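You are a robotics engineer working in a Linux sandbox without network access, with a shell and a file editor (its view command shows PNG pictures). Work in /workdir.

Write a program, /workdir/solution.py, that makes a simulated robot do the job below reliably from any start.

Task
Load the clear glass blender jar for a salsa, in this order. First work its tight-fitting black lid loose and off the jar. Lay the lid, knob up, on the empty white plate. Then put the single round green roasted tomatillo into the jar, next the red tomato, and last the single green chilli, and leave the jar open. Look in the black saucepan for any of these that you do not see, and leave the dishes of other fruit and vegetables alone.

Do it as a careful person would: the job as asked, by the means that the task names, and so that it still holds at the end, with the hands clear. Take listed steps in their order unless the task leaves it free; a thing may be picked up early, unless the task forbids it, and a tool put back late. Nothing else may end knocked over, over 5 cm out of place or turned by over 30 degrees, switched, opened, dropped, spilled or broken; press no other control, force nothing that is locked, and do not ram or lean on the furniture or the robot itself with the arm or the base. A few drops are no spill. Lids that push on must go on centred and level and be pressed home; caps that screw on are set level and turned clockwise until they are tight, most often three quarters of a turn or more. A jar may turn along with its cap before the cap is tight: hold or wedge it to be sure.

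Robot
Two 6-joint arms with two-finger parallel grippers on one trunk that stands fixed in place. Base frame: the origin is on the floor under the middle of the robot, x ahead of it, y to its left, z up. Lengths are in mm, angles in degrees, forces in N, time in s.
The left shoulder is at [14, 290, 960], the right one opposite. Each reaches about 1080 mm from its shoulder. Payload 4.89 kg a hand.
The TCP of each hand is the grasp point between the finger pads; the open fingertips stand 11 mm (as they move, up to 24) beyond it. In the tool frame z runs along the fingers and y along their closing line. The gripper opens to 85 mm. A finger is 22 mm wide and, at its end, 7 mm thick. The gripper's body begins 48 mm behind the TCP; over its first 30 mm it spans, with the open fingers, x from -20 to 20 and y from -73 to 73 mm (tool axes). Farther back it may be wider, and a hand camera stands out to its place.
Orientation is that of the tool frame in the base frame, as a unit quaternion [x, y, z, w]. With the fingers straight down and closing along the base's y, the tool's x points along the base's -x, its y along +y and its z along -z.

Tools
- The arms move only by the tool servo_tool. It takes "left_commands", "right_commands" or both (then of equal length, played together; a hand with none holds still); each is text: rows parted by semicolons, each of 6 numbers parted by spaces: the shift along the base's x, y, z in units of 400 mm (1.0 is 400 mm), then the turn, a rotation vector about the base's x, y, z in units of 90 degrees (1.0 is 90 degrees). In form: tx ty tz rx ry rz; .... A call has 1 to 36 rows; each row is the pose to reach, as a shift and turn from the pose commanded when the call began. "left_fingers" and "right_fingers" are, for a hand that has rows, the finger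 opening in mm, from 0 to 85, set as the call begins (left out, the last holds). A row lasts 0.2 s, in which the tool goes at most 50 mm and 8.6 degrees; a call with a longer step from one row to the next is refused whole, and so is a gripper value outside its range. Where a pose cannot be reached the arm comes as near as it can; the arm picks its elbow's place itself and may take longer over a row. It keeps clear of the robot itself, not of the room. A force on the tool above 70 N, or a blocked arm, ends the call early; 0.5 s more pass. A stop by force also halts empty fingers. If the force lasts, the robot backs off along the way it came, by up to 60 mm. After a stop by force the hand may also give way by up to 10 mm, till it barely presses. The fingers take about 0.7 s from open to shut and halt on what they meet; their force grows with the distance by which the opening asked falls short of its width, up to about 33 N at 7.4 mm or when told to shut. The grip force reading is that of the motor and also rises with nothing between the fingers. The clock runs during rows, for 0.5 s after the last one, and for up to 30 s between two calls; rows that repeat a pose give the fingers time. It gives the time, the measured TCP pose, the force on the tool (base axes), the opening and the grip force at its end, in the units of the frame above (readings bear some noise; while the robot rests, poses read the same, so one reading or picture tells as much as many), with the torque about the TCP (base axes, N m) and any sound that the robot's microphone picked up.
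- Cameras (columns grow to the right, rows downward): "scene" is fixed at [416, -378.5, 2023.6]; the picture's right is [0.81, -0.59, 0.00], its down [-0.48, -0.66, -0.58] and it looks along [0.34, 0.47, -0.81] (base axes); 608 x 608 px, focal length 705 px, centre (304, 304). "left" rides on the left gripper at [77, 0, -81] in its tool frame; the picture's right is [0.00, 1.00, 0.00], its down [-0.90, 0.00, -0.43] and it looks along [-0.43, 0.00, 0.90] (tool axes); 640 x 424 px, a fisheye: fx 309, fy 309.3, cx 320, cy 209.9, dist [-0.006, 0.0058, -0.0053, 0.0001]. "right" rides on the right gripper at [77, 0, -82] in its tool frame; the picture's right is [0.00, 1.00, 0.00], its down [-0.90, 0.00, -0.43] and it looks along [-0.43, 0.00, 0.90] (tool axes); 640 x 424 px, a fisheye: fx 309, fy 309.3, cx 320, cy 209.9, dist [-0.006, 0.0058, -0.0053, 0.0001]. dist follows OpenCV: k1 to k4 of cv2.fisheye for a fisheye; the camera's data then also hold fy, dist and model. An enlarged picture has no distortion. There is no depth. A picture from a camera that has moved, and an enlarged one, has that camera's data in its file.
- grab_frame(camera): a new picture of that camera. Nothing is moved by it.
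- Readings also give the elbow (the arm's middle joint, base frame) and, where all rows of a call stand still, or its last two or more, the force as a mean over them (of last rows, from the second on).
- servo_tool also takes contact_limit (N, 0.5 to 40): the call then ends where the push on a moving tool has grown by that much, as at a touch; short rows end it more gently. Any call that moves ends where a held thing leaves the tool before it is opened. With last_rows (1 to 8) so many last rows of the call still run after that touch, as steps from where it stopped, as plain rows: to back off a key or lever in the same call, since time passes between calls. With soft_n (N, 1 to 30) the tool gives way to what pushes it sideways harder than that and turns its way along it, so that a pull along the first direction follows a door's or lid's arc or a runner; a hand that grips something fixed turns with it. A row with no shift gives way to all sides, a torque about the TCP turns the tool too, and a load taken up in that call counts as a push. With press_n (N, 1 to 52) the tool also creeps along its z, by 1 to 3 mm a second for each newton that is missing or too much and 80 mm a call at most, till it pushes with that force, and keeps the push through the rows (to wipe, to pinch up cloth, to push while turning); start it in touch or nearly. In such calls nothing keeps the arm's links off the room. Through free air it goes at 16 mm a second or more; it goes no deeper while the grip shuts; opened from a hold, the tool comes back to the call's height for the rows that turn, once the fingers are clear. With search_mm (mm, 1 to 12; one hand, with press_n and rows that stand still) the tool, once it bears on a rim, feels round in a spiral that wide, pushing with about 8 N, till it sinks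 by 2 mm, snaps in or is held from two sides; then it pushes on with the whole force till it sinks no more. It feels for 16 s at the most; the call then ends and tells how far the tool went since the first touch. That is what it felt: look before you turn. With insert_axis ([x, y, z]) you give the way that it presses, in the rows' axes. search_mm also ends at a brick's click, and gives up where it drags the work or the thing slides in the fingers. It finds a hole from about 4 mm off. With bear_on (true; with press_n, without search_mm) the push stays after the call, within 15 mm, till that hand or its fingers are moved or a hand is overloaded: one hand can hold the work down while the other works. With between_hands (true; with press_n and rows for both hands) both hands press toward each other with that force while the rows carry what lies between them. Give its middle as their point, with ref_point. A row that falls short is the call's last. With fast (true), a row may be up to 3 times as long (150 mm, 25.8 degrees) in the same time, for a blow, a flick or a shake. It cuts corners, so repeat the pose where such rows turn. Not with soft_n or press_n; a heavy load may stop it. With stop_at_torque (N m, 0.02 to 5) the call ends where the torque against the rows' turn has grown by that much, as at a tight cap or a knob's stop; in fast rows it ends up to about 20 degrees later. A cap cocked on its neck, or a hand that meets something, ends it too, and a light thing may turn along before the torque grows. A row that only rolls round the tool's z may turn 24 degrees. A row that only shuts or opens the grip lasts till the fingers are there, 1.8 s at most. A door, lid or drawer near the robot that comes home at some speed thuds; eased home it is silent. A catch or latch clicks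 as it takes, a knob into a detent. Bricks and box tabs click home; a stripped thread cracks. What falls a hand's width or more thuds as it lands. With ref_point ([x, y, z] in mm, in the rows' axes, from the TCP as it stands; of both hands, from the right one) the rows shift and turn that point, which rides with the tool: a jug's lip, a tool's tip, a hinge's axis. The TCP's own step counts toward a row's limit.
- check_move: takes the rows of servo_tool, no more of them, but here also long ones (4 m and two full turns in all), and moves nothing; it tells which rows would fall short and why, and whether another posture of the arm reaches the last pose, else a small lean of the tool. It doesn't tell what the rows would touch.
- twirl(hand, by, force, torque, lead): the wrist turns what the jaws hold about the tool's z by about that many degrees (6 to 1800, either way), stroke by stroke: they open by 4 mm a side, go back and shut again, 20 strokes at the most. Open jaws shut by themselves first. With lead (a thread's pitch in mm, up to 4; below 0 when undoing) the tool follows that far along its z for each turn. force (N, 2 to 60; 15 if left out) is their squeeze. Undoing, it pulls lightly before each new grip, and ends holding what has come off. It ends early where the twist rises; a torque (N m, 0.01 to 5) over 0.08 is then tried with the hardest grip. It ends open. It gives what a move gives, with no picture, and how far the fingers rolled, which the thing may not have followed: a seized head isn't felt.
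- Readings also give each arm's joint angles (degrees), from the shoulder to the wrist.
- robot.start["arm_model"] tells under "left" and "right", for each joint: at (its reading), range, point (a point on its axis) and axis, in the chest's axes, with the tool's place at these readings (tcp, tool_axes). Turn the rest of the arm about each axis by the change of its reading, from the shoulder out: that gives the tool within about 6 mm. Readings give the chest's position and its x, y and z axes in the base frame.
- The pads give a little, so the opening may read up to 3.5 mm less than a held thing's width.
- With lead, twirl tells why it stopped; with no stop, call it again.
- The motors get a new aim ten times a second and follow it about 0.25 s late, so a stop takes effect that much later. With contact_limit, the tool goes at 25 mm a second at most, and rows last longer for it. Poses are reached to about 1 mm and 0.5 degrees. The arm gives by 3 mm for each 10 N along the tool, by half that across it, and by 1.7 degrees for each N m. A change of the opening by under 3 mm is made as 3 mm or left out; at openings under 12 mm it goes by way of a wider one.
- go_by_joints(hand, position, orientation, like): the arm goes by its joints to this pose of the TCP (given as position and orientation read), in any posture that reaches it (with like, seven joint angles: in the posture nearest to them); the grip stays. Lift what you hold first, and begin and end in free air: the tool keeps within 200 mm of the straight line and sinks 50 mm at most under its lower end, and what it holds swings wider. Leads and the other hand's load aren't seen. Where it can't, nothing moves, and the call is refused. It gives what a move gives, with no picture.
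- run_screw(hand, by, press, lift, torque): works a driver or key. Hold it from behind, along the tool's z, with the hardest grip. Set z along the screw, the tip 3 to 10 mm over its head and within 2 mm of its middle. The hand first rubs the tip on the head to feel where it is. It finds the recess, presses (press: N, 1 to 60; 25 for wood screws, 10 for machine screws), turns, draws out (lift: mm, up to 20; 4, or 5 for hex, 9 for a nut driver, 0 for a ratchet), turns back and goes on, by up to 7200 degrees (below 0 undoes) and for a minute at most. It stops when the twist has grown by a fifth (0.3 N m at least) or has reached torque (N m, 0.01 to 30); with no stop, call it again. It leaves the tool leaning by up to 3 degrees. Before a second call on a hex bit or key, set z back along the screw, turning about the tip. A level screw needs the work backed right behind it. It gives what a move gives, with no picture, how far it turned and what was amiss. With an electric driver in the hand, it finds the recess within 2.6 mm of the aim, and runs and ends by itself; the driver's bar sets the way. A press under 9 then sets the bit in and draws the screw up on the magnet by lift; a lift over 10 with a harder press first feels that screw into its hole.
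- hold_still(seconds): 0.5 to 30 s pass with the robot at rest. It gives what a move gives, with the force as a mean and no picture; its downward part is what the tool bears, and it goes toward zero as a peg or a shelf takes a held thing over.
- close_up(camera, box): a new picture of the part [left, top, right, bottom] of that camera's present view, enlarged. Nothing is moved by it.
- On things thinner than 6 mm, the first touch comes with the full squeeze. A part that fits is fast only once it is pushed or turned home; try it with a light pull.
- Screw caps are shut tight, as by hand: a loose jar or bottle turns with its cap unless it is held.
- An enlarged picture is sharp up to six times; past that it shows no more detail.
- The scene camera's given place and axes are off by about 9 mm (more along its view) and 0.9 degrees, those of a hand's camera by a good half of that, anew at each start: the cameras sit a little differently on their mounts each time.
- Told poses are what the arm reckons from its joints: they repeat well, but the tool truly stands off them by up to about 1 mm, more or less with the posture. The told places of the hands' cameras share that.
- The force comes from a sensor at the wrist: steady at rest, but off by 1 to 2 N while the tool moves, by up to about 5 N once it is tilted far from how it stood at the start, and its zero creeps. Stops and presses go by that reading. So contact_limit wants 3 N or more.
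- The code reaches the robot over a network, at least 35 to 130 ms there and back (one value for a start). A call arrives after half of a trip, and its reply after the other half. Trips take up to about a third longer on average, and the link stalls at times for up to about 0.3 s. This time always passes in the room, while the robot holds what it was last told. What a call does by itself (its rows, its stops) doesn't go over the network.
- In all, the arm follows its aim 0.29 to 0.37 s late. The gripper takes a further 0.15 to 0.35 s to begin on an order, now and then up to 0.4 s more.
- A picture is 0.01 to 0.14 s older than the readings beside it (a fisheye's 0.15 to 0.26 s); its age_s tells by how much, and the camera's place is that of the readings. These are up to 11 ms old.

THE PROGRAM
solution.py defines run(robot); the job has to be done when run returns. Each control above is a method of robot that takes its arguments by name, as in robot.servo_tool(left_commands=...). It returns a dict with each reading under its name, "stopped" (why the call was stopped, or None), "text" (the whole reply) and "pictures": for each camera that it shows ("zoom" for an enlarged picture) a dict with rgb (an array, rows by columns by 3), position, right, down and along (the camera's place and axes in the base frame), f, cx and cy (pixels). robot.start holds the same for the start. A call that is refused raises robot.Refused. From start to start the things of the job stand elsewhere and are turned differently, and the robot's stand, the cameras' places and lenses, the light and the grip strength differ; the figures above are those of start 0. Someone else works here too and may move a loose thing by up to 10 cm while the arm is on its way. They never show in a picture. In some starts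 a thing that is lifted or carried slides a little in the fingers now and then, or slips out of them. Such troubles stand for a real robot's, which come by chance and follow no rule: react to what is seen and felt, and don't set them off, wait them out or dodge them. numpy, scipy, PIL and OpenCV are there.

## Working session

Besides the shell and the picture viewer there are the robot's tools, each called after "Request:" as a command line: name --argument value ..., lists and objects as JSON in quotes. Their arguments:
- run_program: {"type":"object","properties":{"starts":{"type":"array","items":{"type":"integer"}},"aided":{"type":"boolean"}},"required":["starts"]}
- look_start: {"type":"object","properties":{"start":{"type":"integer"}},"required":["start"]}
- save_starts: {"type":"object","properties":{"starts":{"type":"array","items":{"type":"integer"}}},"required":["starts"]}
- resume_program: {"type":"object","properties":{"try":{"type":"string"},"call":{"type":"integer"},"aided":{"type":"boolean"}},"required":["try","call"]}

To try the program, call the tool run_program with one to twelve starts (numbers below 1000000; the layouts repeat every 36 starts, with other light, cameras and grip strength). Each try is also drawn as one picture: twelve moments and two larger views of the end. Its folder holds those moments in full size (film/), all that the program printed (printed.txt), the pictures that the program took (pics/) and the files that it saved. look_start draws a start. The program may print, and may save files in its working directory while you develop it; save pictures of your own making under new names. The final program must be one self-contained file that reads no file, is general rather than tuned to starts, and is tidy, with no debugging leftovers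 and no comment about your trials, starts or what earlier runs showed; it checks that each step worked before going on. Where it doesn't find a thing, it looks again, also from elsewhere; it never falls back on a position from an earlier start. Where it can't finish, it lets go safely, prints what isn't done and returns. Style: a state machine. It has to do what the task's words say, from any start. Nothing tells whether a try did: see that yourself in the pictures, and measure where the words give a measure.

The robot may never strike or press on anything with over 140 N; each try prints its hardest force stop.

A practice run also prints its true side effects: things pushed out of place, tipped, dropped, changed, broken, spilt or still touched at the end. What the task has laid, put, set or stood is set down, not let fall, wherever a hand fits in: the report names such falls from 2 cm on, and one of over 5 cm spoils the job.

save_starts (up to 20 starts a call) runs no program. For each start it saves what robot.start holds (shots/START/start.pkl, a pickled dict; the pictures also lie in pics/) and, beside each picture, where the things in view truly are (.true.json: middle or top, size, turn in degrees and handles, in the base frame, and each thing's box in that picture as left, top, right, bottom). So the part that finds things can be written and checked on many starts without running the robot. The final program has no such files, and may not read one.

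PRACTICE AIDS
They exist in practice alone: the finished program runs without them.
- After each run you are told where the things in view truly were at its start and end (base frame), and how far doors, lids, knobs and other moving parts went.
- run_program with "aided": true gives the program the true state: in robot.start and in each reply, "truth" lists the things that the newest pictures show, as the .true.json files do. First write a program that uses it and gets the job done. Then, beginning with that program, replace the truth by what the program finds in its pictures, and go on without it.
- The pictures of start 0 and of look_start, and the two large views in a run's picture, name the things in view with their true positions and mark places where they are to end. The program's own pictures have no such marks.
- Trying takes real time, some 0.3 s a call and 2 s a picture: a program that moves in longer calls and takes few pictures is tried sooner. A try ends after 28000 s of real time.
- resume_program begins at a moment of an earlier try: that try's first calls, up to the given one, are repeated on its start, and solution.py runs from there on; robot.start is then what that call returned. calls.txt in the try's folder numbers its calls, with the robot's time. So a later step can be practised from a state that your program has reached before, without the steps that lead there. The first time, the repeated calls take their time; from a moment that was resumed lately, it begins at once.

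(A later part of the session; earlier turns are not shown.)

```bash
cd /workdir && ls && wc -l src/* && cat src/g_job.py
```

```text
build.sh
dev
pics
runs
shots
solution.py
src
src_bak_026
src_bak_033
src_bak_036
start0
view
  143 src/a_head.py
   93 src/b_arm.py
  177 src/c_world.py
  294 src/d_plan.py
  424 src/e_see.py
   95 src/f_drive.py
  750 src/g_job.py
 1976 total
# ---------------------------------------------------------------- the job

class State(Enum):
    CALIBRATE = "calibrate the cameras"
    SURVEY = "look round"
    CHOOSE = "choose the next step"
    SLIDE_JAR = "slide the jar"
    TURN_JAR = "turn the jar's handle to the right hand"
    PULL_LID = "pull the lid off"
    TAKE_LID = "take the loose lid"
    LAY_LID = "lay the lid on the plate"
    PICK = "pick an ingredient up"
    DELIVER = "put it into the jar"
    PEEK = "look into the jar"
    SET_DOWN = "set it down within reach"
    TURN_BACK = "turn the jar back"
    CHECK = "check the result"
    RECOVER = "recover"
    GIVE_UP = "give up"
    DONE = "done"


@dataclass
class Held:
    """What a hand carries; its middle and spheres are in the tool frame."""
    hand: str
    kind: Kind  # None for the lid
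    middle: np.ndarray
    spheres: np.ndarray
    frame: np.ndarray  # the tool's frame when it was picked up
    width: float


# Poses as (position, yaw, pitch).
REST = {"left": ((500, 470, 1340), -35, 58), "right": ((500, -450, 1340), 45, 58)}
LOOKOUTS = ({"left": ((760, 520, 1330), -35, 68), "right": ((700, -330, 1330), 35, 66)},
            {"left": ((605, 330, 1370), -5, 66), "right": ((670, -190, 1370), 10, 68)})
PLATE_LOOKOUT = ((620, -20, 1370), 60, 72)
WAY_MARGIN = 32.0
GOOD_SCORE = -4.0
WALL_OPENING = 36.0
MOST_TROUBLES = 12
MOST_STEPS = 110


class Job:
    def __init__(self, robot):
        self.driver = Driver(robot)
        self.cameras = {}
        self.world = World()
        self.held = None
        self.loaded = []            # the ingredients that are in the jar
        self.released = None        # the ingredient that was let go in the jar's mouth, till it is seen again
        self.lid_has_slipped = False
        self.turned = 0.0           # how far the robot has turned the jar
        self.home = None            # where the jar belongs, while the robot has slid it aside
        self.blocked = None         # an ingredient that the jar stands in the way of
        self.way_is_checked = False
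        self.way_out = {hand: None for hand in HANDS}  # where a hand that is among things backs out to
        self.attempt = None         # the reach that the present step is making
        self.troubles = Counter()

    # ------------------------------------------------------------ the state machine

    def run(self):
        steps = {State.CALIBRATE: self.calibrate, State.SURVEY: self.survey, State.CHOOSE: self.choose,
                 State.SLIDE_JAR: self.slide_jar, State.TURN_JAR: self.turn_jar, State.PULL_LID: self.pull_lid,
                 State.TAKE_LID: self.take_lid, State.LAY_LID: self.lay_lid, State.TURN_BACK: self.turn_back,
                 State.PICK: self.pick, State.DELIVER: self.deliver, State.PEEK: self.peek,
                 State.SET_DOWN: self.set_down, State.CHECK: self.check, State.RECOVER: self.recover,
                 State.GIVE_UP: self.give_up}
        state, count = State.CALIBRATE, 0
        while state is not State.DONE:
            count, self.attempt = count + 1, None
            if count > MOST_STEPS or sum(self.troubles.values()) > MOST_TROUBLES:
                state = State.GIVE_UP
            try:
                state = steps[state]()
            except Trouble as trouble:
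                print(f"Could not {state.value}: {trouble}.")
                self.troubles[state] += 1
                if self.attempt is not None:
                    self.world.failed.append(self.attempt)
                state = State.RECOVER
        print("Not done: " + "; ".join(self.undone()) + "." if self.undone() else "The jar is loaded and open.")

    def undone(self):
        lid = [] if self.world.lid_is_laid else ["the lid is not on the plate"]
        is_astray = abs(self.turned) > 25.0 or (self.home is not None and norm(self.world.jar - self.home) > 40.0)
        jar = ["the jar does not stand as it stood"] if is_astray else []
        return lid + [f"the {kind.name} is not in the jar" for kind in self.remaining()] + jar

    def remaining(self):
        return [kind for kind in RECIPE if kind not in self.loaded]

    def choose(self):
        world = self.world
        if self.held is not None:
            if self.held.kind is None:
                return State.LAY_LID
            return State.SET_DOWN if world.lid_is_on else State.DELIVER
        if not world.lid_is_on and (self.lid_has_slipped or not world.lid_is_laid):
            return State.TAKE_LID
        self.review_way()
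        if (self.blocked is None) != (self.home is None) and self.troubles[State.SLIDE_JAR] < 4:
            return State.SLIDE_JAR
        if self.blocked is not None and self.home is not None:
            return State.PICK
        if world.lid_is_on:
            return State.TURN_JAR if self.turn_needed() else State.PULL_LID
        if abs(self.turned) > 10.0 and self.troubles[State.TURN_BACK] < (2 if self.remaining() else 4):
            return State.TURN_BACK
        return State.PICK if self.remaining() else State.CHECK

    def review_way(self):
        """Note whether the jar is in the way: of any ingredient while it is shut, and later of the next one."""
        world = self.world
        if self.blocked not in world.items:
            self.blocked = None
        if self.home is not None and norm(world.jar - self.home) < 20.0:
            self.home = None
        if self.home is None and not self.way_is_checked:
            kinds = [kind for kind in self.remaining()[:None if world.lid_is_on else 1] if kind in world.items]
            self.blocked = next((kind for kind in kinds if self.pick_score(kind, world.jar) < GOOD_SCORE), None)
        self.way_is_checked = True

    # ------------------------------------------------------------ looking

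    def bodies(self):
        return {hand: body_spheres(hand, self.driver.joints(hand), self.driver.opening(hand), self.load(hand))
                for hand in HANDS}

    def view(self, hand, camera):
        view = View(self.driver.picture(hand), camera)
        for middles, radii in self.bodies().values():
            view.hide(middles, radii + 4.0)
        return view

    def look(self, *hands):
        return [self.view(hand, self.cameras[hand]) for hand in hands]

    def calibrate(self):
        """Find how each camera sits on its hand; then the counter, and the colour that each camera gives it."""
        pictures = {hand: [] for hand in HANDS}
        for lookout in LOOKOUTS[::-1]:
            for hand in HANDS:
                self.go_to(hand, *lookout[hand])
                pictures[hand].append(self.driver.picture(hand))
        cameras = {hand: self.measure_camera(hand, pictures[hand]) for hand in HANDS}
        views = {hand: [View(picture, cameras[hand]) for picture in pictures[hand]] for hand in HANDS}
        self.world.corner = find_corner(views["left"] + views["right"])
        if self.world.corner is None:
            raise Trouble("the counter is not in sight")
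        self.cameras = {hand: replace(cameras[hand], cast=find_cast(views[hand], self.world.corner)) for hand in HANDS}
        return State.SURVEY

    def measure_camera(self, hand, pictures):
        """Its place shows in how it sees the open fingers, and its aim when it is rolled about its line of sight."""
        def placed(camera):
            mount_error = find_mount_error([View(picture, camera) for picture in pictures])
            if mount_error is None:
                raise Trouble("the fingers are not in sight")
            return replace(camera, mount_error=mount_error)

        camera = placed(Camera())
        first, (position, frame) = self.view(hand, camera), self.driver.pose(hand)
        roll = Rotation.from_rotvec(90.0 * SIDE[hand] * first.axes[2], degrees=True).as_matrix()
        self.go(hand, first.place + roll @ (position - first.place), roll @ frame)
        aim_error = find_aim_error([first, self.view(hand, camera)])
        return camera if aim_error is None else placed(Camera(aim_error=aim_error))

    def free_hands(self):
        return [hand for hand in HANDS if self.load(hand) is None]

    def survey(self):
        """Find everything, from further places as long as something is missing."""
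        views = []
        for lookout in LOOKOUTS:
            for hand in self.free_hands():
                self.go_to(hand, *lookout[hand])
            views += self.look(*self.free_hands())
        missing = self.take_stock(views)
        for aim in self.hiding_places():
            if missing:
                views += self.look_from(lambda space, now: plan_search(space, aim, now))
                missing = self.take_stock(views)
        if self.released is not None and missing == [self.released.name]:
            self.loaded.append(self.released)
        elif missing:
            raise Trouble("did not find the " + ", the ".join(missing))
        self.released = None
        return State.CHOOSE

    def hiding_places(self):
        """The inside of the saucepan and the counter round the jar."""
        world = self.world
        if world.jar is None:
            return []
        return ([] if world.pan is None else [world.pan]) + list(world.jar + 110.0 * heading(np.array([50.0, -50.0])))

    def look_from(self, plan):
        """Look with the free hand that can best take the planned pose; gives the view in a list, if there is one."""
        reaches = (plan(Space(self.world, hand, OPEN), self.driver.joints(hand)) for hand in self.free_hands())
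        reaches = [reach for reach in reaches if reach is not None]
        if not reaches:
            return []
        hand = max(reaches, key=lambda reach: reach.score).hand
        self.rest(OTHER[hand])
        reach = plan(self.space(hand, OPEN), self.driver.joints(hand))
        if reach is None:
            return []
        self.go(hand, reach.position, reach.frame, OPEN)
        return self.look(hand)

    def take_stock(self, views):
        """Bring the world up to date from views of the whole place; gives the names of what is missing."""
        world = self.world
        found = {}
        for name, find in (("pan", find_pan), ("plate", find_plate), ("knob", find_knob), ("jar", find_jar)):
            if name == "jar" and world.lid_is_on:
                found[name] = at_height(world.knob, COUNTER_Z)
            elif name != "knob" or self.held is None or self.held.kind is not None:
                found[name] = find_again(find, views, world, getattr(world, name))
            if found.get(name) is not None:
                setattr(world, name, found[name])
        missing = [name for name, place in found.items() if place is None]
        if "jar" in missing:
            return missing
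        world.handle = find_handle(views, world)
        if world.handle is None and world.lid_is_on:
            missing.append("handle")
        world.items = {}
        self.map_clutter(views)
        for kind in self.remaining()[::-1]:
            if self.held is None or self.held.kind != kind:
                item = find_item(kind, views, world)
                if item is None:
                    missing.append(kind.name)
                else:
                    world.items[kind] = item
        self.map_clutter(views)
        return missing

    def map_clutter(self, views):
        """Clutter is whatever is not known, and it takes the views of both hands to tell where it stands."""
        if self.held is None:
            self.world.clutter = find_clutter(views, self.world)

    def measure_knob(self, hand):
        """Measure the knob from near by; gives how far it is from where it was thought to be."""
        world = self.world
        knob = find_knob(self.look(hand), world, world.knob)
        if knob is None:
            raise Trouble("the knob is not in sight")
        shift, world.knob = knob - world.knob, knob
        if world.lid_is_on:
            world.jar = at_height(knob, COUNTER_Z)
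        return shift

    def measure_jar(self, hand):
        world = self.world
        if world.lid_is_on:
            return self.measure_knob(hand)
        jar = find_jar(self.look(*HANDS), world, world.jar)
        if jar is None:
            raise Trouble("the jar is not in sight")
        shift, world.jar = jar - world.jar, jar
        return shift

    def measure_handle(self, _):
        world, views = self.world, self.look(*HANDS)
        before = world.jar + HANDLE_R * heading(world.handle)
        jar = find_jar(views, world, world.jar)
        if jar is None:
            raise Trouble("the jar is not in sight")
        if norm(jar - world.jar) > 12.0:
            world.jar, world.knob = jar, at_height(jar, KNOB_Z)
        handle = find_handle(views, world)
        if handle is None:
            raise Trouble("the handle is not in sight")
        world.handle = handle
        return world.jar + HANDLE_R * heading(world.handle) - before

    def measure_item(self, hand, kind):
        """Gives None if the plan no longer holds although the ingredient may be in its place."""
        world, before = self.world, self.world.items[kind]
        views, has_changed = self.look(hand), False
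        if norm(before.middle[:2] - world.pan[:2]) < PAN_R:
            pan = find_pan(views, world, world.pan)
            if pan is not None and norm(pan - world.pan) > 14.0:
                has_changed, world.pan = True, pan
        item = find_item(kind, views, world, before.middle)
        if item is None:
            raise Trouble(f"the {kind.name} is not in sight")
        turn = wrap(2.0 * (item.yaw - before.yaw)) / 2.0
        has_changed |= kind.is_long and abs(turn) > 18.0
        world.items[kind] = replace(item, yaw=before.yaw + turn / 2.0) if abs(turn) < 30.0 else item
        return None if has_changed else item.middle - before.middle

    # ------------------------------------------------------------ moving

    def load(self, hand):
        return self.held.spheres if self.held is not None and self.held.hand == hand else None

    def space(self, hand, opening=None):
        """The room for a hand, which leaves the other one free to back out."""
        opening = self.driver.opening(hand) if opening is None else opening
        other, (middles, radii) = OTHER[hand], self.bodies()[OTHER[hand]]
        if self.way_out[other] is not None:
            joints = joints_for(other, self.way_out[other], self.driver.pose(other)[1])
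            if np.isfinite(joints).all():
                backed_out = body_spheres(other, joints, self.driver.opening(other), self.load(other))[0]
                middles, radii = np.vstack([middles, backed_out]), np.tile(radii, 2)
        return Space(self.world, hand, opening, (middles, radii), self.load(hand))
< truncated lines 336-458 >
...urn self.space(hand, OPEN).allowing(lid=10.0)

    def jar_grips(self, hand):
        """The room for a hand that moves the jar, and its grips: on the shut jar's knob, or on the open one's wall."""
        if self.world.lid_is_on:
            return Space(self.world, hand, OPEN, allow={"lid": 10.0}), knob_grips(self.world.knob)
        return Space(self.world, hand, WALL_OPENING), rim_grips(self.world.jar)

    def seize_jar(self, hand, plan):
        is_shut = self.world.lid_is_on
        self.rest(OTHER[hand])
        reach = self.come_near(hand, plan, self.measure_jar, OPEN if is_shut else WALL_OPENING)
        self.enter(reach)
        self.grip(hand, *((30.0, 48.0, "the knob") if is_shut else (1.5, 16.0, "the jar's wall")))
        return reach

    def leave_jar(self, hand, way_out):
        self.driver.fingers(hand, OPEN if self.world.lid_is_on else WALL_OPENING)
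        self.way_out[hand] = self.driver.pose(hand)[0] + way_out
        self.back_out(hand)
        self.measure_jar(hand)

    def pick_score(self, kind, jar):
        """How well an ingredient could be picked up with the jar at this place."""
        world = self.world.with_jar_at(jar)
        reaches = [plan_pick(Space(world, hand, OPEN), world.items[kind]) for hand in HANDS]
        return max(score_of(reach) for reach in reaches)

    def plan_slide(self, hand, shift):
        """The open jar stays upright only if it is dragged square to the wall that is gripped."""
        space, grips = self.jar_grips(hand)
        if not self.world.lid_is_on:
            grips.merit[:, np.abs(heading(ROUND) @ unit(shift)) < 0.99] = -np.inf
        here = grips.scores(*grips.rate(space))
        free = space.allowing(jar=TOUCH, handle=TOUCH, lid=TOUCH, knob=TOUCH)
        there = grips.scores(*grips.rate(free, (shift / 2, shift)))
        return grips.best(hand, np.minimum(here, there), self.driver.joints(hand))

    def shift_that_frees(self, kind):
        """A short slide of the jar after which the ingredient can be picked up well, or at least better; or None."""
        world = self.world
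        best, to_beat = None, self.pick_score(kind, world.jar) + 3.0
        for length in (70.0, 100.0, 130.0):
            for shift in length * heading(np.arange(0.0, 360.0, 30.0)):
                score = self.pick_score(kind, world.jar + shift) if world.has_room_to_slide(shift) else -np.inf
                if score > to_beat and any(self.plan_slide(hand, shift) for hand in HANDS):
                    best, to_beat = shift, score
            if best is not None and to_beat >= GOOD_SCORE + 4.0:
                break
        return best

    def slide_jar(self):
        """Slide the jar out of the way of an ingredient, or back to its place."""
        world, driver = self.world, self.driver
        shift = self.shift_that_frees(self.blocked) if self.home is None else self.home - world.jar
        if shift is None:
            self.blocked = None
            return State.CHOOSE
        hand = max(HANDS, key=lambda hand: score_of(self.plan_slide(hand, shift)))
        reach = self.seize_jar(hand, lambda: self.plan_slide(hand, shift))
        start, lift = driver.pose(hand)[0], 6.0 * UP * world.lid_is_on
        driver.line(hand, start + lift, step=3.0)
        driver.line(hand, start + lift + shift, step=9.0, contact_limit=15.0)
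        driver.line(hand, at_height(driver.pose(hand)[0], start[2]), step=3.0)
        self.home = world.jar if self.home is None else self.home
        self.world = world.with_jar_at(world.jar + (driver.pose(hand)[0] - start) * (1, 1, 0))
        self.leave_jar(hand, reach.way_out)
        return State.CHOOSE

    def turn_needed(self):
        """The least turn of the jar after which the right hand can hold its handle well."""
        world, grips = self.world, handle_grips(self.world.jar)
        scores = grips.scores(*grips.rate(Space(world, "right", 55.0, allow={"handle": TOUCH}))).max(0)
        turns = wrap(ROUND - world.handle)
        if scores[np.argmin(np.abs(turns))] >= min(scores.max() - 4.0, 6.0):
            return 0.0
        good = np.min([np.roll(scores, k) for k in (-2, 0, 2)], 0)
        turns = turns[good >= min(good.max() - 2.0, 9.0)]
        for turn in sorted(np.r_[turns, turns - 360.0 * np.sign(turns)], key=abs):
            bar = world.jar + HANDLE_R * heading(world.handle + np.linspace(0.0, turn, 40))
            sweep = bar[:, None] + (np.array(HANDLE_CORNERS)[1:3, 1:] - COUNTER_Z) * UP
            room = world.gap(sweep, "counter", "stove", "jar", "handle", "lid", "knob").min(-1)
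            if room.min() >= min(HANDLE_HALF + 8.0, room[0] - 1.0):
                return turn
        raise Trouble("the handle cannot be brought within reach")

    def stroke(self, wanted):
        """Grip the jar, turn it about its own axis toward the wanted angle and let go."""
        world, angles = self.world, {}

        def plan(hand):
            reach, angles[hand] = plan_stroke(*self.jar_grips(hand), wanted, self.driver.joints(hand))
            return reach

        hand = "left" if world.lid_is_on else max(HANDS, key=lambda hand: score_of(plan(hand)))
        reach = self.seize_jar(hand, lambda: plan(hand))
        self.driver.arc(hand, world.jar, angles[hand], turn=5.0)
        turn = angles[hand] + wrap(bearing((self.driver.pose(hand)[1] @ reach.frame.T)[:, 0]) - angles[hand])
        self.turned += turn
        world.handle = None if world.handle is None else wrap(world.handle + turn)
        self.leave_jar(hand, yawed(turn) @ reach.way_out)

    def turn_jar(self):
        self.stroke(self.turn_needed())
        return State.CHOOSE

    def turn_back(self):
        self.stroke(-self.turned)
        return State.CHOOSE

    # ------------------------------------------------------------ the lid

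    def plan_knob(self, hand):
        """A grip on the knob with which the lid can also be lifted and laid on the plate."""
        world, grips = self.world, knob_grips(self.world.knob)
        here = grips.scores(*grips.rate(self.knob_space(hand)))
        lifted = grips.scores(*grips.rate(self.knob_space(hand), (55.0 * UP,)))
        laid = knob_grips(at_height(world.plate, PLATE_WELL_Z + LID_HEIGHT))
        there = laid.scores(*laid.rate(Space(replace(world, knob=None), hand, OPEN, allow={"plate": 8.0})))
        scores = np.minimum(np.minimum(here, lifted + 6.0), there.max(1, keepdims=True) + 4.0)
        return grips.best(hand, scores, self.driver.joints(hand))

    def plan_handle(self, hand):
        world = self.world
        grips = handle_grips(world.jar)
        turn = yawed(world.handle)
        positions = world.jar + (grips.positions[:, 0] - world.jar) @ turn.T
        return best_reach(self.space(hand, 55.0), positions, turn @ grips.frames[:, 0], grips.ways_out[:, 0] @ turn.T,
                          grips.merit[:, 0], 5.0, 14.0, self.driver.joints(hand))

    def pull_lid(self):
        """The right hand holds the jar down by its handle while the left one draws the lid out by its knob."""
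        world, driver = self.world, self.driver
        self.rest("left")
        self.enter(self.come_near("right", lambda: self.plan_handle("right"), self.measure_handle, 55.0))
        self.grip("right", 9.0, 28.0, "the handle")
        self.enter(self.come_near("left", lambda: self.plan_knob("left"), self.measure_knob, OPEN))
        empty = driver.weigh("left")
        self.grip("left", 30.0, 48.0, "the knob")
        start = driver.pose("left")[0]
        for rise in (22.0, 34.0):
            driver.line("left", start + rise * UP, step=4.0)
            if driver.opening("left") < 30.0:
                raise Trouble("the knob has left the fingers")
            if driver.weigh("left") - empty < 4.5:
                break
        else:
            driver.line("left", start, step=4.0)
            raise Trouble("it is still fast")
        knob, world.knob = world.knob + driver.pose("left")[0] - start, None
        self.take("left", None, knob, lid_spheres(knob))
        self.way_out["left"] = start + 55.0 * UP
        driver.fingers("right", 55.0)
        self.back_out("left")
        self.back_out("right")
        return State.CHOOSE

    def take_lid(self):
        world, hand = self.world, "left"
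        self.rest(OTHER[hand])
        self.enter(self.come_near(hand, lambda: self.plan_knob(hand), self.measure_knob, OPEN))
        self.grip(hand, 30.0, 48.0, "the knob")
        self.take(hand, None, world.knob, lid_spheres(world.knob))
        world.knob = None
        self.way_out[hand] = self.driver.pose(hand)[0] + 55.0 * UP
        self.back_out(hand)
        return State.CHOOSE

    def lay_lid(self):
        world, held = self.world, self.held
        hand = held.hand

        def plan():
            spot = at_height(world.plate, PLATE_WELL_Z + LID_HEIGHT)
            space = self.space(hand, 70.0).allowing(plate=TOUCH, counter=8.0)
            return plan_put(space, spot[None], np.zeros(1), held.middle, held.frame, self.driver.joints(hand))

        def measure(_):
            self.go_to(OTHER[hand], *PLATE_LOOKOUT)
            plate = find_plate(self.look(*HANDS), world, world.plate)
            if plate is None:
                raise Trouble("the plate is not in sight")
            shift, world.plate = plate - world.plate, plate
            return shift

        reach = self.come_near(hand, plan, measure)
        world.knob, self.lid_has_slipped = self.lower(reach), False
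        self.way_out[hand] -= 50.0 * reach.frame[:, 2]
        self.back_out(hand)
        self.measure_knob(hand)
        return State.CHOOSE

    # ------------------------------------------------------------ the ingredients

    def pick(self):
        world = self.world
        kind = self.blocked if world.lid_is_on else self.remaining()[0]
        if kind not in world.items:
            raise Trouble(f"the {kind.name} has not been found")

        def worth(hand):
            reach = plan_pick(Space(world, hand, OPEN), world.items[kind])
            if reach is None:
                return -np.inf
            delivers = world.lid_is_on or plan_drop(Space(world, hand, OPEN), kind, np.zeros(3)) is not None
            return reach.score + 30.0 * delivers

        def plan():
            """Clutter is mapped generously, so a hand that finds no other grip may come nearer to it."""
            spaces = (self.space(hand).allowing(clutter=nearer) for nearer in (0.0, 8.0, 16.0))
            reaches = (plan_pick(space, world.items[kind], self.driver.joints(hand)) for space in spaces)
            return next(filter(None, reaches), None)

        hand = max(HANDS, key=worth)
        self.rest(OTHER[hand])
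        reach = self.come_near(hand, plan, lambda _: self.measure_item(hand, kind), spread_for(kind))
        self.enter(reach)
        self.squeeze(hand, kind)
        item = world.items.pop(kind)
        self.take(hand, kind, item.middle, item.spheres())
        self.back_out(hand)
        return State.CHOOSE

    def deliver(self):
        held = self.held
        hand, kind = held.hand, held.kind

        def plan():
            return plan_drop(self.space(hand), kind, held.middle, self.driver.joints(hand))

        if plan() is None:
            return State.SET_DOWN
        reach = self.come_near(hand, plan, self.measure_jar)
        self.enter(reach)
        self.held, self.released = None, kind
        self.driver.fingers(hand, held.width + RELEASE_GAP)
        self.back_out(hand)
        return State.PEEK

    def peek(self):
        """See whether the next ingredient of the recipe lies in the jar."""
        world, kind = self.world, self.remaining()[0]
        for _ in range(2):
            views = self.look_from(plan_peek)
            jar = find_jar(views, world, world.jar) if views else None
            if jar is None:
                break
            shift, world.jar = jar - world.jar, jar
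            if norm(shift) < 25.0:
                if is_in_jar(kind, views[0], world):
                    self.loaded.append(kind)
                    self.released = None
                    return State.CHOOSE
                break
        return State.SURVEY

    def set_down(self):
        """Lay the ingredient on a free spot of the counter from which it can be brought to the jar."""
        world, held = self.world, self.held
        hand, kind = held.hand, held.kind
        x, y = grid(world.corner[0] + np.arange(60, 330, 30), world.corner[1] + np.arange(70, 700, 30))
        spots = np.c_[x, y, np.full(len(x), COUNTER_Z + kind.height / 2)]
        later = world if self.home is None else world.with_jar_at(self.home)
        room = np.minimum(*(w.gap(spots + 60.0 * UP, "counter", "stove") for w in (world, later)))
        room = np.minimum(room, world.gap(spots, "counter"))
        taker = max(HANDS, key=lambda h: -norm(later.jar - arm_base(h)))
        merit = 0.1 * np.minimum(room, 120.0) - 0.05 * np.maximum(norm(spots - arm_base(taker)) - 780.0, 0.0)
        merit -= 0.01 * norm(spots - self.driver.pose(hand)[0])
        spots, merit = spots[room > 50.0], merit[room > 50.0]
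        space = self.space(hand, kind.width + RELEASE_GAP).allowing(counter=6.0)
        reach = plan_put(space, spots, merit, held.middle, held.frame, self.driver.joints(hand))
        if reach is None:
            raise Trouble("there is no free spot")
        self.go(hand, reach.before, reach.frame)
        core = (self.driver.pose(hand)[1] @ (held.spheres[-1, :3] - held.spheres[0, :3]))
        world.items[kind] = Item(kind, self.lower(reach), bearing(core))
        self.back_out(hand)
        self.blocked = None
        return State.CHOOSE

    # ------------------------------------------------------------ ending and recovering

    def check(self):
        """With both hands clear, see that the lid still lies on the plate."""
        self.survey()
        return State.DONE if self.world.lid_is_laid else State.CHOOSE

    def let_go(self):
        for hand in self.free_hands():
            if self.way_out[hand] is not None:
                self.driver.fingers(hand, min(self.driver.opening(hand) + 25.0, OPEN))
                self.back_out(hand)

    def recover(self):
        self.let_go()
        self.way_is_checked = False
        if not self.cameras:
            return State.CALIBRATE
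        is_lost = self.held is None and self.remaining() and self.remaining()[0] not in self.world.items
        return State.PEEK if is_lost and self.world.lid_is_laid else State.SURVEY

    def give_up(self):
        """Set down what is held, let go and draw both hands back."""
        endings = [self.set_down if self.held.kind else self.lay_lid] if self.held is not None else []
        for ending in endings + [self.let_go] + [lambda hand=hand: self.rest(hand) for hand in HANDS]:
            try:
                ending()
            except Trouble as trouble:
                print(f"While giving up: {trouble}.")
        return State.DONE


def run(robot):
    Job(robot).run()
```

```bash
cd /workdir && cat src/f_drive.py && cat src/a_head.py && cat dev/t1.py && ls runs | tail -30
```

```text
# ---------------------------------------------------------------- moving the robot

class Trouble(Exception):
    """A step did not work."""


class Driver:
    """The robot's controls, in absolute poses, and its newest readings."""
    MAX_ROWS = 36

    def __init__(self, robot):
        self.robot = robot
        self.readings = dict(robot.start)
        self.asked = {hand: OPEN for hand in HANDS}

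    def pose(self, hand):
        frame = Rotation.from_quat(self.readings[hand + "_orientation"]).as_matrix()
        return np.array(self.readings[hand + "_position"], float), frame

    def joints(self, hand):
        return np.array(self.readings[hand + "_joint angles"], float)[[0, 1, 3, 4, 5, 6]]

    def opening(self, hand):
        return self.readings[hand + "_opening"]

    def grip_force(self, hand):
        return self.readings[hand + "_grip_force"]

    def picture(self, hand):
        return self.robot.grab_frame(camera=hand)["pictures"][hand]

    def weigh(self, hand):
        """The downward force on the hand at rest."""
        self.readings.update(self.robot.hold_still(seconds=0.5))
        return -self.readings.get(hand + "_mean force", self.readings[hand + "_wrist_force"])[2]

    def servo(self, hand, rows, fingers=None, **options):
        """One call of servo_tool, unless the arm could not follow it. Tells whether it was stopped."""
        commands = {hand + "_commands": ";".join(" ".join(f"{v:.5f}" for v in row) for row in rows)}
        try:
            if np.any(rows) and hand + " hand would fall short" in self.robot.check_move(**commands):
                raise Trouble(f"the {hand} arm cannot make the move")
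            if fingers is not None:
                options[hand + "_fingers"] = self.asked[hand] = float(np.clip(fingers, 0.0, OPEN))
            self.readings.update(self.robot.servo_tool(**commands, **options))
        except self.robot.Refused as refusal:
            raise Trouble(f"a move was refused: {refusal}") from refusal
        return bool(self.readings["stopped"])

    def fingers(self, hand, opening):
        for _ in range(2):
            if not self.servo(hand, np.zeros((1, 6)), opening):
                break

    def follow(self, hand, positions, frames, step=42.0, turn=7.0, fingers=None, **options):
        """Go along closely spaced poses, at most `step` and `turn` a row. Tells whether the end was reached."""
        joints = np.nan_to_num(joints_for(hand, positions, frames))
        rows = np.max([norm(np.diff(positions, axis=0)) / step, turn_between(frames[1:], frames[:-1]) / turn,
                       np.abs(wrap(np.diff(joints, axis=0))).max(-1).clip(0.0, 4.0) / 9.0], 0)
        progress = np.r_[0.0, np.cumsum(rows)]
        marks = np.r_[np.arange(progress[-1] - 0.45, 0.0, -1.0)[::-1], progress[-1], progress[-1]]
        picks = list(np.searchsorted(progress, marks).clip(0, len(progress) - 1))
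        while picks:
            position, frame = self.pose(hand)
            turned = np.maximum.accumulate(turn_between(frames[picks], frame))
            count = int(np.clip((turned < 160.0).sum(), 1, self.MAX_ROWS - 2))
            part, picks = picks[:count], picks[count:]
            part += part[-1:] * (2 if picks else 0)
            turns = Rotation.from_matrix(frames[part] @ frame.T).as_rotvec(degrees=True)
            stopped = self.servo(hand, np.c_[(positions[part] - position) / 400.0, turns / 90.0], fingers, **options)
            fingers = None
            position, frame = self.pose(hand)
            if stopped or norm(position - positions[part[-1]]) > 7.0 or turn_between(frame, frames[part[-1]]) > 3.0:
                return False
        return True

    def line(self, hand, position, frame=None, **options):
        start, start_frame = self.pose(hand)
        turn = Rotation.from_matrix((start_frame if frame is None else frame) @ start_frame.T).as_rotvec()
        share = np.linspace(0.0, 1.0, 200)[:, None]
        return self.follow(hand, start + share * (position - start),
                           Rotation.from_rotvec(share * turn).as_matrix() @ start_frame, **options)

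    def arc(self, hand, axis, angle, **options):
        start, frame = self.pose(hand)
        turns = yawed(np.linspace(0.0, angle, 400))
        return self.follow(hand, axis + turns @ (start - axis), turns @ frame, **options)

    def travel(self, hand, way, **options):
        """Go through joint angles."""
        joints = np.vstack([np.linspace(a, b, 400) for a, b in zip(way, way[1:])])
        positions, frames, _ = arm_shape(hand, joints)
        return self.follow(hand, positions, frames, **options)


"""Load the blender jar for a salsa.

The lid is pulled off by its knob while the other hand holds the jar's handle, and is laid on the plate.
Then the tomatillo, the tomato and the chilli go into the jar, in that order.

Lengths are in mm, angles in degrees and forces in N, all in the robot's base frame.
"""
import heapq
from collections import Counter
from dataclasses import dataclass, field, replace
from enum import Enum

import cv2
import numpy as np
from scipy.spatial.transform import Rotation

# ---------------------------------------------------------------- the kitchen and its things

COUNTER_X, COUNTER_Z = 480.0, 900.0  # nothing of the kitchen is nearer than COUNTER_X
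STOVE_Z, GRATE_Z, STOVE_RIM = 926.0, 946.0, 30.0
CUPBOARD_X, CUPBOARD_Z = 900.0, 1500.0
CLUTTER_Z = 1200.0  # bottles and the like are taken to be this tall

COLLAR_R, COLLAR_Z = 49.0, 930.0
RIM_R, RIM_Z = 73.0, 1135.0
CONTENTS_Z = 985.0  # the loaded jar is filled to about here
JAR_WALL, WALL_LEAN = 6.0, 5.5
HANDLE_R, HANDLE_Z, HANDLE_HALF = 106.5, 1051.0, 9.0
HANDLE_CORNERS = ((76.0, 1117.0), (110.8, 1112.0), (102.0, 988.0), (62.0, 978.0))  # radius and height
LID_R, LID_Z = 76.0, 1149.0
KNOB_R, KNOB_Z = 20.5, 1168.0
LID_HEIGHT = 41.0  # from the lid's underside to the middle of its knob
PLATE_R, PLATE_Z, PLATE_WELL_Z = 106.0, 922.0, 904.0
PAN_R, PAN_Z, PAN_FLOOR_R, PAN_FLOOR_Z = 107.0, 1035.0, 97.0, 947.0


@dataclass(frozen=True)
class Kind:
    """What an ingredient is like."""
    name: str
    length: float
    width: float
    height: float
    reds: tuple     # the range of log(red / green) on it, less that of the counter
    yellows: tuple  # the same for log(green / blue)
    tone: tuple     # the weights of log red, green and blue in which it exceeds what it lies on

    @property
    def is_long(self):
        return self.length > 1.2 * self.width


TOMATILLO = Kind("tomatillo", 37.0, 36.0, 34.0, (-0.2, -0.02), (0.05, 0.5), (-3.0, 9.0, -6.0))
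TOMATO = Kind("tomato", 68.0, 47.0, 50.0, (0.4, 1.4), (-0.15, 0.25), (3.5, -3.5, 0.0))
CHILLI = Kind("chilli", 66.0, 26.0, 24.0, (-0.8, -0.2), (-0.04, 0.6), (-6.0, 8.0, -2.0))
RECIPE = (TOMATILLO, TOMATO, CHILLI)

# ---------------------------------------------------------------- geometry

UP = np.array([0.0, 0.0, 1.0])


def norm(v):
    return np.linalg.norm(v, axis=-1)


def dot(a, b):
    return (a * b).sum(-1)


def unit(v):
    return v / np.maximum(norm(v), 1e-9)[..., None]


def wrap(angle):
    return (angle + 180.0) % 360.0 - 180.0


def heading(yaw):
    """The level unit vector(s) at this angle from the base's x."""
    yaw = np.radians(yaw)
    return np.stack([np.cos(yaw), np.sin(yaw), np.zeros_like(yaw)], -1)


def bearing(v):
    return np.degrees(np.arctan2(v[..., 1], v[..., 0]))


def at_height(point, z):
    return np.array([point[0], point[1], z], float)


def yawed(angle):
    """Rotation matrices about the vertical."""
    x = heading(np.asarray(angle, float))
    return np.stack([x, np.cross(UP, x), np.broadcast_to(UP, x.shape)], -1)


def grid(*axes):
    """Every combination of the given values, as one flat array for each."""
    return [a.ravel() for a in np.meshgrid(*(np.asarray(a, float) for a in axes), indexing="ij")]


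def tool_frames(yaw, pitch, roll):
    """Tool frames whose fingers head to yaw and dip by pitch; at roll 0 the camera is on the lower side."""
    yaw, pitch, roll = np.broadcast_arrays(*(np.asarray(a, float) for a in (yaw, pitch, roll)))
    pitch, roll = np.radians(pitch)[..., None], np.radians(roll)[..., None]
    z = heading(yaw) * np.cos(pitch) - UP * np.sin(pitch)
    side = heading(yaw + 90.0)
    x = np.cross(side, z) * np.cos(roll) + side * np.sin(roll)
    return np.stack([x, np.cross(z, x), z], -1)


def turn_between(a, b):
    """The angle between two (stacks of) frames."""
    return np.degrees(np.arccos(np.clip(((a * b).sum((-1, -2)) - 1.0) / 2.0, -1.0, 1.0)))


def segment_distance(points, a, b):
    a, b = np.asarray(a, float), np.asarray(b, float)
    share = np.clip(dot(points - a, b - a) / max(dot(b - a, b - a), 1e-9), 0.0, 1.0)
    return norm(points - a - share[..., None] * (b - a))


def post_distance(points, middle, radius, top):
    """Signed distance to an upright cylinder."""
    out = norm(points[..., :2] - middle[:2]) - radius
    over = points[..., 2] - top
    return np.hypot(np.maximum(out, 0.0), np.maximum(over, 0.0)) + np.minimum(np.maximum(out, over), 0.0)


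def sphere_distance(points, middles, radii):
    """Signed distance to the nearest of some spheres."""
    squares = (dot(points, points)[..., None] - 2.0 * points @ np.swapaxes(middles, -1, -2)
               + dot(middles, middles)[..., None, :])
    return (np.sqrt(np.maximum(squares, 0.0)) - radii).min(-1)


def profile(points, middle):
    """Radius and height of points about an upright axis."""
    return np.stack([norm(points[..., :2] - middle[:2]), points[..., 2]], -1)


exec(open('/workdir/dev/vis.py').read())
np.set_printoptions(precision=0,suppress=True,linewidth=200)
O=[]
for run in data.runs(sys.argv[1]):
    L=[e for e in pickle.load(open(f'/workdir/runs/{run}/log.pkl','rb')) if e['name']=='servo_tool']
    for i,e in enumerate(L):
        for h in HANDS:
            f=e['kw'].get(h+'_fingers')
            if f is not None and abs(f-41.3)<0.01 and norm(np.array(e['r'][h+'_position'])-e['truth']['plum tomato']['centre'])<40:
                j=next(k for k in range(i+1,len(L)) if L[k]['kw'].get(h+'_fingers',0)>50)
                F=[x['r'][h+'_grip_force'] for x in L[i:j]]; op=[x['r'][h+'_opening'] for x in L[i:j]]
                O.append((max(F),run,h[0],F[0],op[0],min(op),L[i-1]['r'][h+'_grip_force'],L[j-1]['truth']['plum tomato']['centre'][2],L[j]['truth']['plum tomato']['centre'][2],L[j]['r'].get('heard')))
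for o in sorted(O,reverse=True)[:int(sys.argv[2])]: print(*o)
print(len(O),np.percentile([o[0] for o in O],[0,25,50,75,100]))
print([o for o in O if o[1] in('037_start228','037_start230','037_start231')])
035_start209
035_start210
035_start211
036_start209
036_start212
036_start213
036_start214
036_start215
036_start216
036_start219
036_start222
036_start229
036_start232
036_start242
036_start244
037_start217
037_start218
037_start220
037_start221
037_start223
037_start224
037_start225
037_start226
037_start227
037_start228
037_start230
037_start231
038_start227
038_start229
038_start230
```

```bash
cd /workdir && sed -n 245,385p src/g_job.py
```

```text
        """Clutter is whatever is not known, and it takes the views of both hands to tell where it stands."""
        if self.held is None:
            self.world.clutter = find_clutter(views, self.world)

    def measure_knob(self, hand):
        """Measure the knob from near by; gives how far it is from where it was thought to be."""
        world = self.world
        knob = find_knob(self.look(hand), world, world.knob)
        if knob is None:
            raise Trouble("the knob is not in sight")
        shift, world.knob = knob - world.knob, knob
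        if world.lid_is_on:
            world.jar = at_height(knob, COUNTER_Z)
        return shift

    def measure_jar(self, hand):
        world = self.world
        if world.lid_is_on:
            return self.measure_knob(hand)
        jar = find_jar(self.look(*HANDS), world, world.jar)
        if jar is None:
            raise Trouble("the jar is not in sight")
        shift, world.jar = jar - world.jar, jar
        return shift

    def measure_handle(self, _):
        world, views = self.world, self.look(*HANDS)
        before = world.jar + HANDLE_R * heading(world.handle)
        jar = find_jar(views, world, world.jar)
        if jar is None:
            raise Trouble("the jar is not in sight")
        if norm(jar - world.jar) > 12.0:
            world.jar, world.knob = jar, at_height(jar, KNOB_Z)
        handle = find_handle(views, world)
        if handle is None:
            raise Trouble("the handle is not in sight")
        world.handle = handle
        return world.jar + HANDLE_R * heading(world.handle) - before

    def measure_item(self, hand, kind):
        """Gives None if the plan no longer holds although the ingredient may be in its place."""
        world, before = self.world, self.world.items[kind]
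        views, has_changed = self.look(hand), False
        if norm(before.middle[:2] - world.pan[:2]) < PAN_R:
            pan = find_pan(views, world, world.pan)
            if pan is not None and norm(pan - world.pan) > 14.0:
                has_changed, world.pan = True, pan
        item = find_item(kind, views, world, before.middle)
        if item is None:
            raise Trouble(f"the {kind.name} is not in sight")
        turn = wrap(2.0 * (item.yaw - before.yaw)) / 2.0
        has_changed |= kind.is_long and abs(turn) > 18.0
        world.items[kind] = replace(item, yaw=before.yaw + turn / 2.0) if abs(turn) < 30.0 else item
        return None if has_changed else item.middle - before.middle

    # ------------------------------------------------------------ moving

    def load(self, hand):
        return self.held.spheres if self.held is not None and self.held.hand == hand else None

    def space(self, hand, opening=None):
        """The room for a hand, which leaves the other one free to back out."""
        opening = self.driver.opening(hand) if opening is None else opening
        other, (middles, radii) = OTHER[hand], self.bodies()[OTHER[hand]]
        if self.way_out[other] is not None:
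            joints = joints_for(other, self.way_out[other], self.driver.pose(other)[1])
            if np.isfinite(joints).all():
                backed_out = body_spheres(other, joints, self.driver.opening(other), self.load(other))[0]
                middles, radii = np.vstack([middles, backed_out]), np.tile(radii, 2)
        return Space(self.world, hand, opening, (middles, radii), self.load(hand))

    def go(self, hand, position, frame, fingers=None):
        """Go to a pose in free air by a way that is clear of everything."""
        self.back_out(hand)
        goal = joints_for(hand, position, frame)
        if not np.isfinite(goal).all():
            raise Trouble(f"the {hand} arm is too short")
        for _ in range(3):
            if np.abs(goal - self.driver.joints(hand)).max() < 0.3:
                if fingers is not None and abs(fingers - self.driver.asked[hand]) > 1.0:
                    self.driver.fingers(hand, fingers)
                return
            way = self.way_to(hand, goal, max(self.driver.opening(hand), fingers or 0.0))
            arrived = self.driver.travel(hand, way, fingers=fingers)
            self.check_hold(hand)
            if arrived:
                return
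        raise Trouble(f"the {hand} hand did not arrive")

    def way_to(self, hand, goal, opening):
        """A way that, if it can, also keeps off wherever the jar might have been moved to. Loads stay over the top."""
        start, space, least_x = self.driver.joints(hand), self.space(hand, opening), None
        if self.load(hand) is not None:
            least_x = min(self.world.corner[0] + 60.0, arm_shape(hand, np.array([start, goal]))[0][:, 0].min() - 25.0)
        choices = [[(space, WAY_MARGIN, 0.12)], [(space, WAY_MARGIN / 2, 0.12)]]
        if self.world.jar is not None:
            zone = World(clutter=[(self.world.jar, RIM_R + MOVED, RIM_Z)])
            choices.insert(0, choices[0] + [(replace(space, world=zone, other=None), 0.0, 0.4)])
        for rules in choices:
            way = find_way(start, goal, rules, least_x)
            if way is not None:
                return way
        raise Trouble(f"there is no clear way for the {hand} hand")

    def go_to(self, hand, position, yaw, pitch):
        fingers = OPEN if self.load(hand) is None else None
        self.go(hand, np.array(position, float), tool_frames(yaw, pitch, 0.0), fingers)

    def rest(self, hand):
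        self.go_to(hand, *REST[hand])

    def back_out(self, hand):
        """Leave the narrow place that the hand is in by the way it came."""
        goal, self.way_out[hand] = self.way_out[hand], None
        if goal is not None:
            for _ in range(2):
                if self.driver.line(hand, goal, step=30.0):
                    break
            self.check_hold(hand)

    def check_hold(self, hand):
        if self.load(hand) is None:
            return
        opening, force = self.driver.opening(hand), self.driver.grip_force(hand)
        if force < 1.5 or opening < self.held.width - 12.0:
            self.lid_has_slipped |= self.held.kind is None
            self.held = self.attempt = None
            raise Trouble("the load has left the fingers")

    def come_near(self, hand, plan, measure, opening=None):
        """Go to the start of a reach and measure its aim from there, anew till the aim is where it was expected."""
        for tolerance in (7.0, 7.0, 12.0, 12.0, 15.0):
            reach = plan()
            if reach is None:
                raise Trouble(f"the {hand} hand cannot reach it")
            self.attempt = reach
            self.go(hand, reach.before, reach.frame, opening)
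            shift = measure(hand)
            if shift is not None and norm(shift) < tolerance:
                return replace(reach, position=reach.position + shift)
        raise Trouble("its place is not steady")
```

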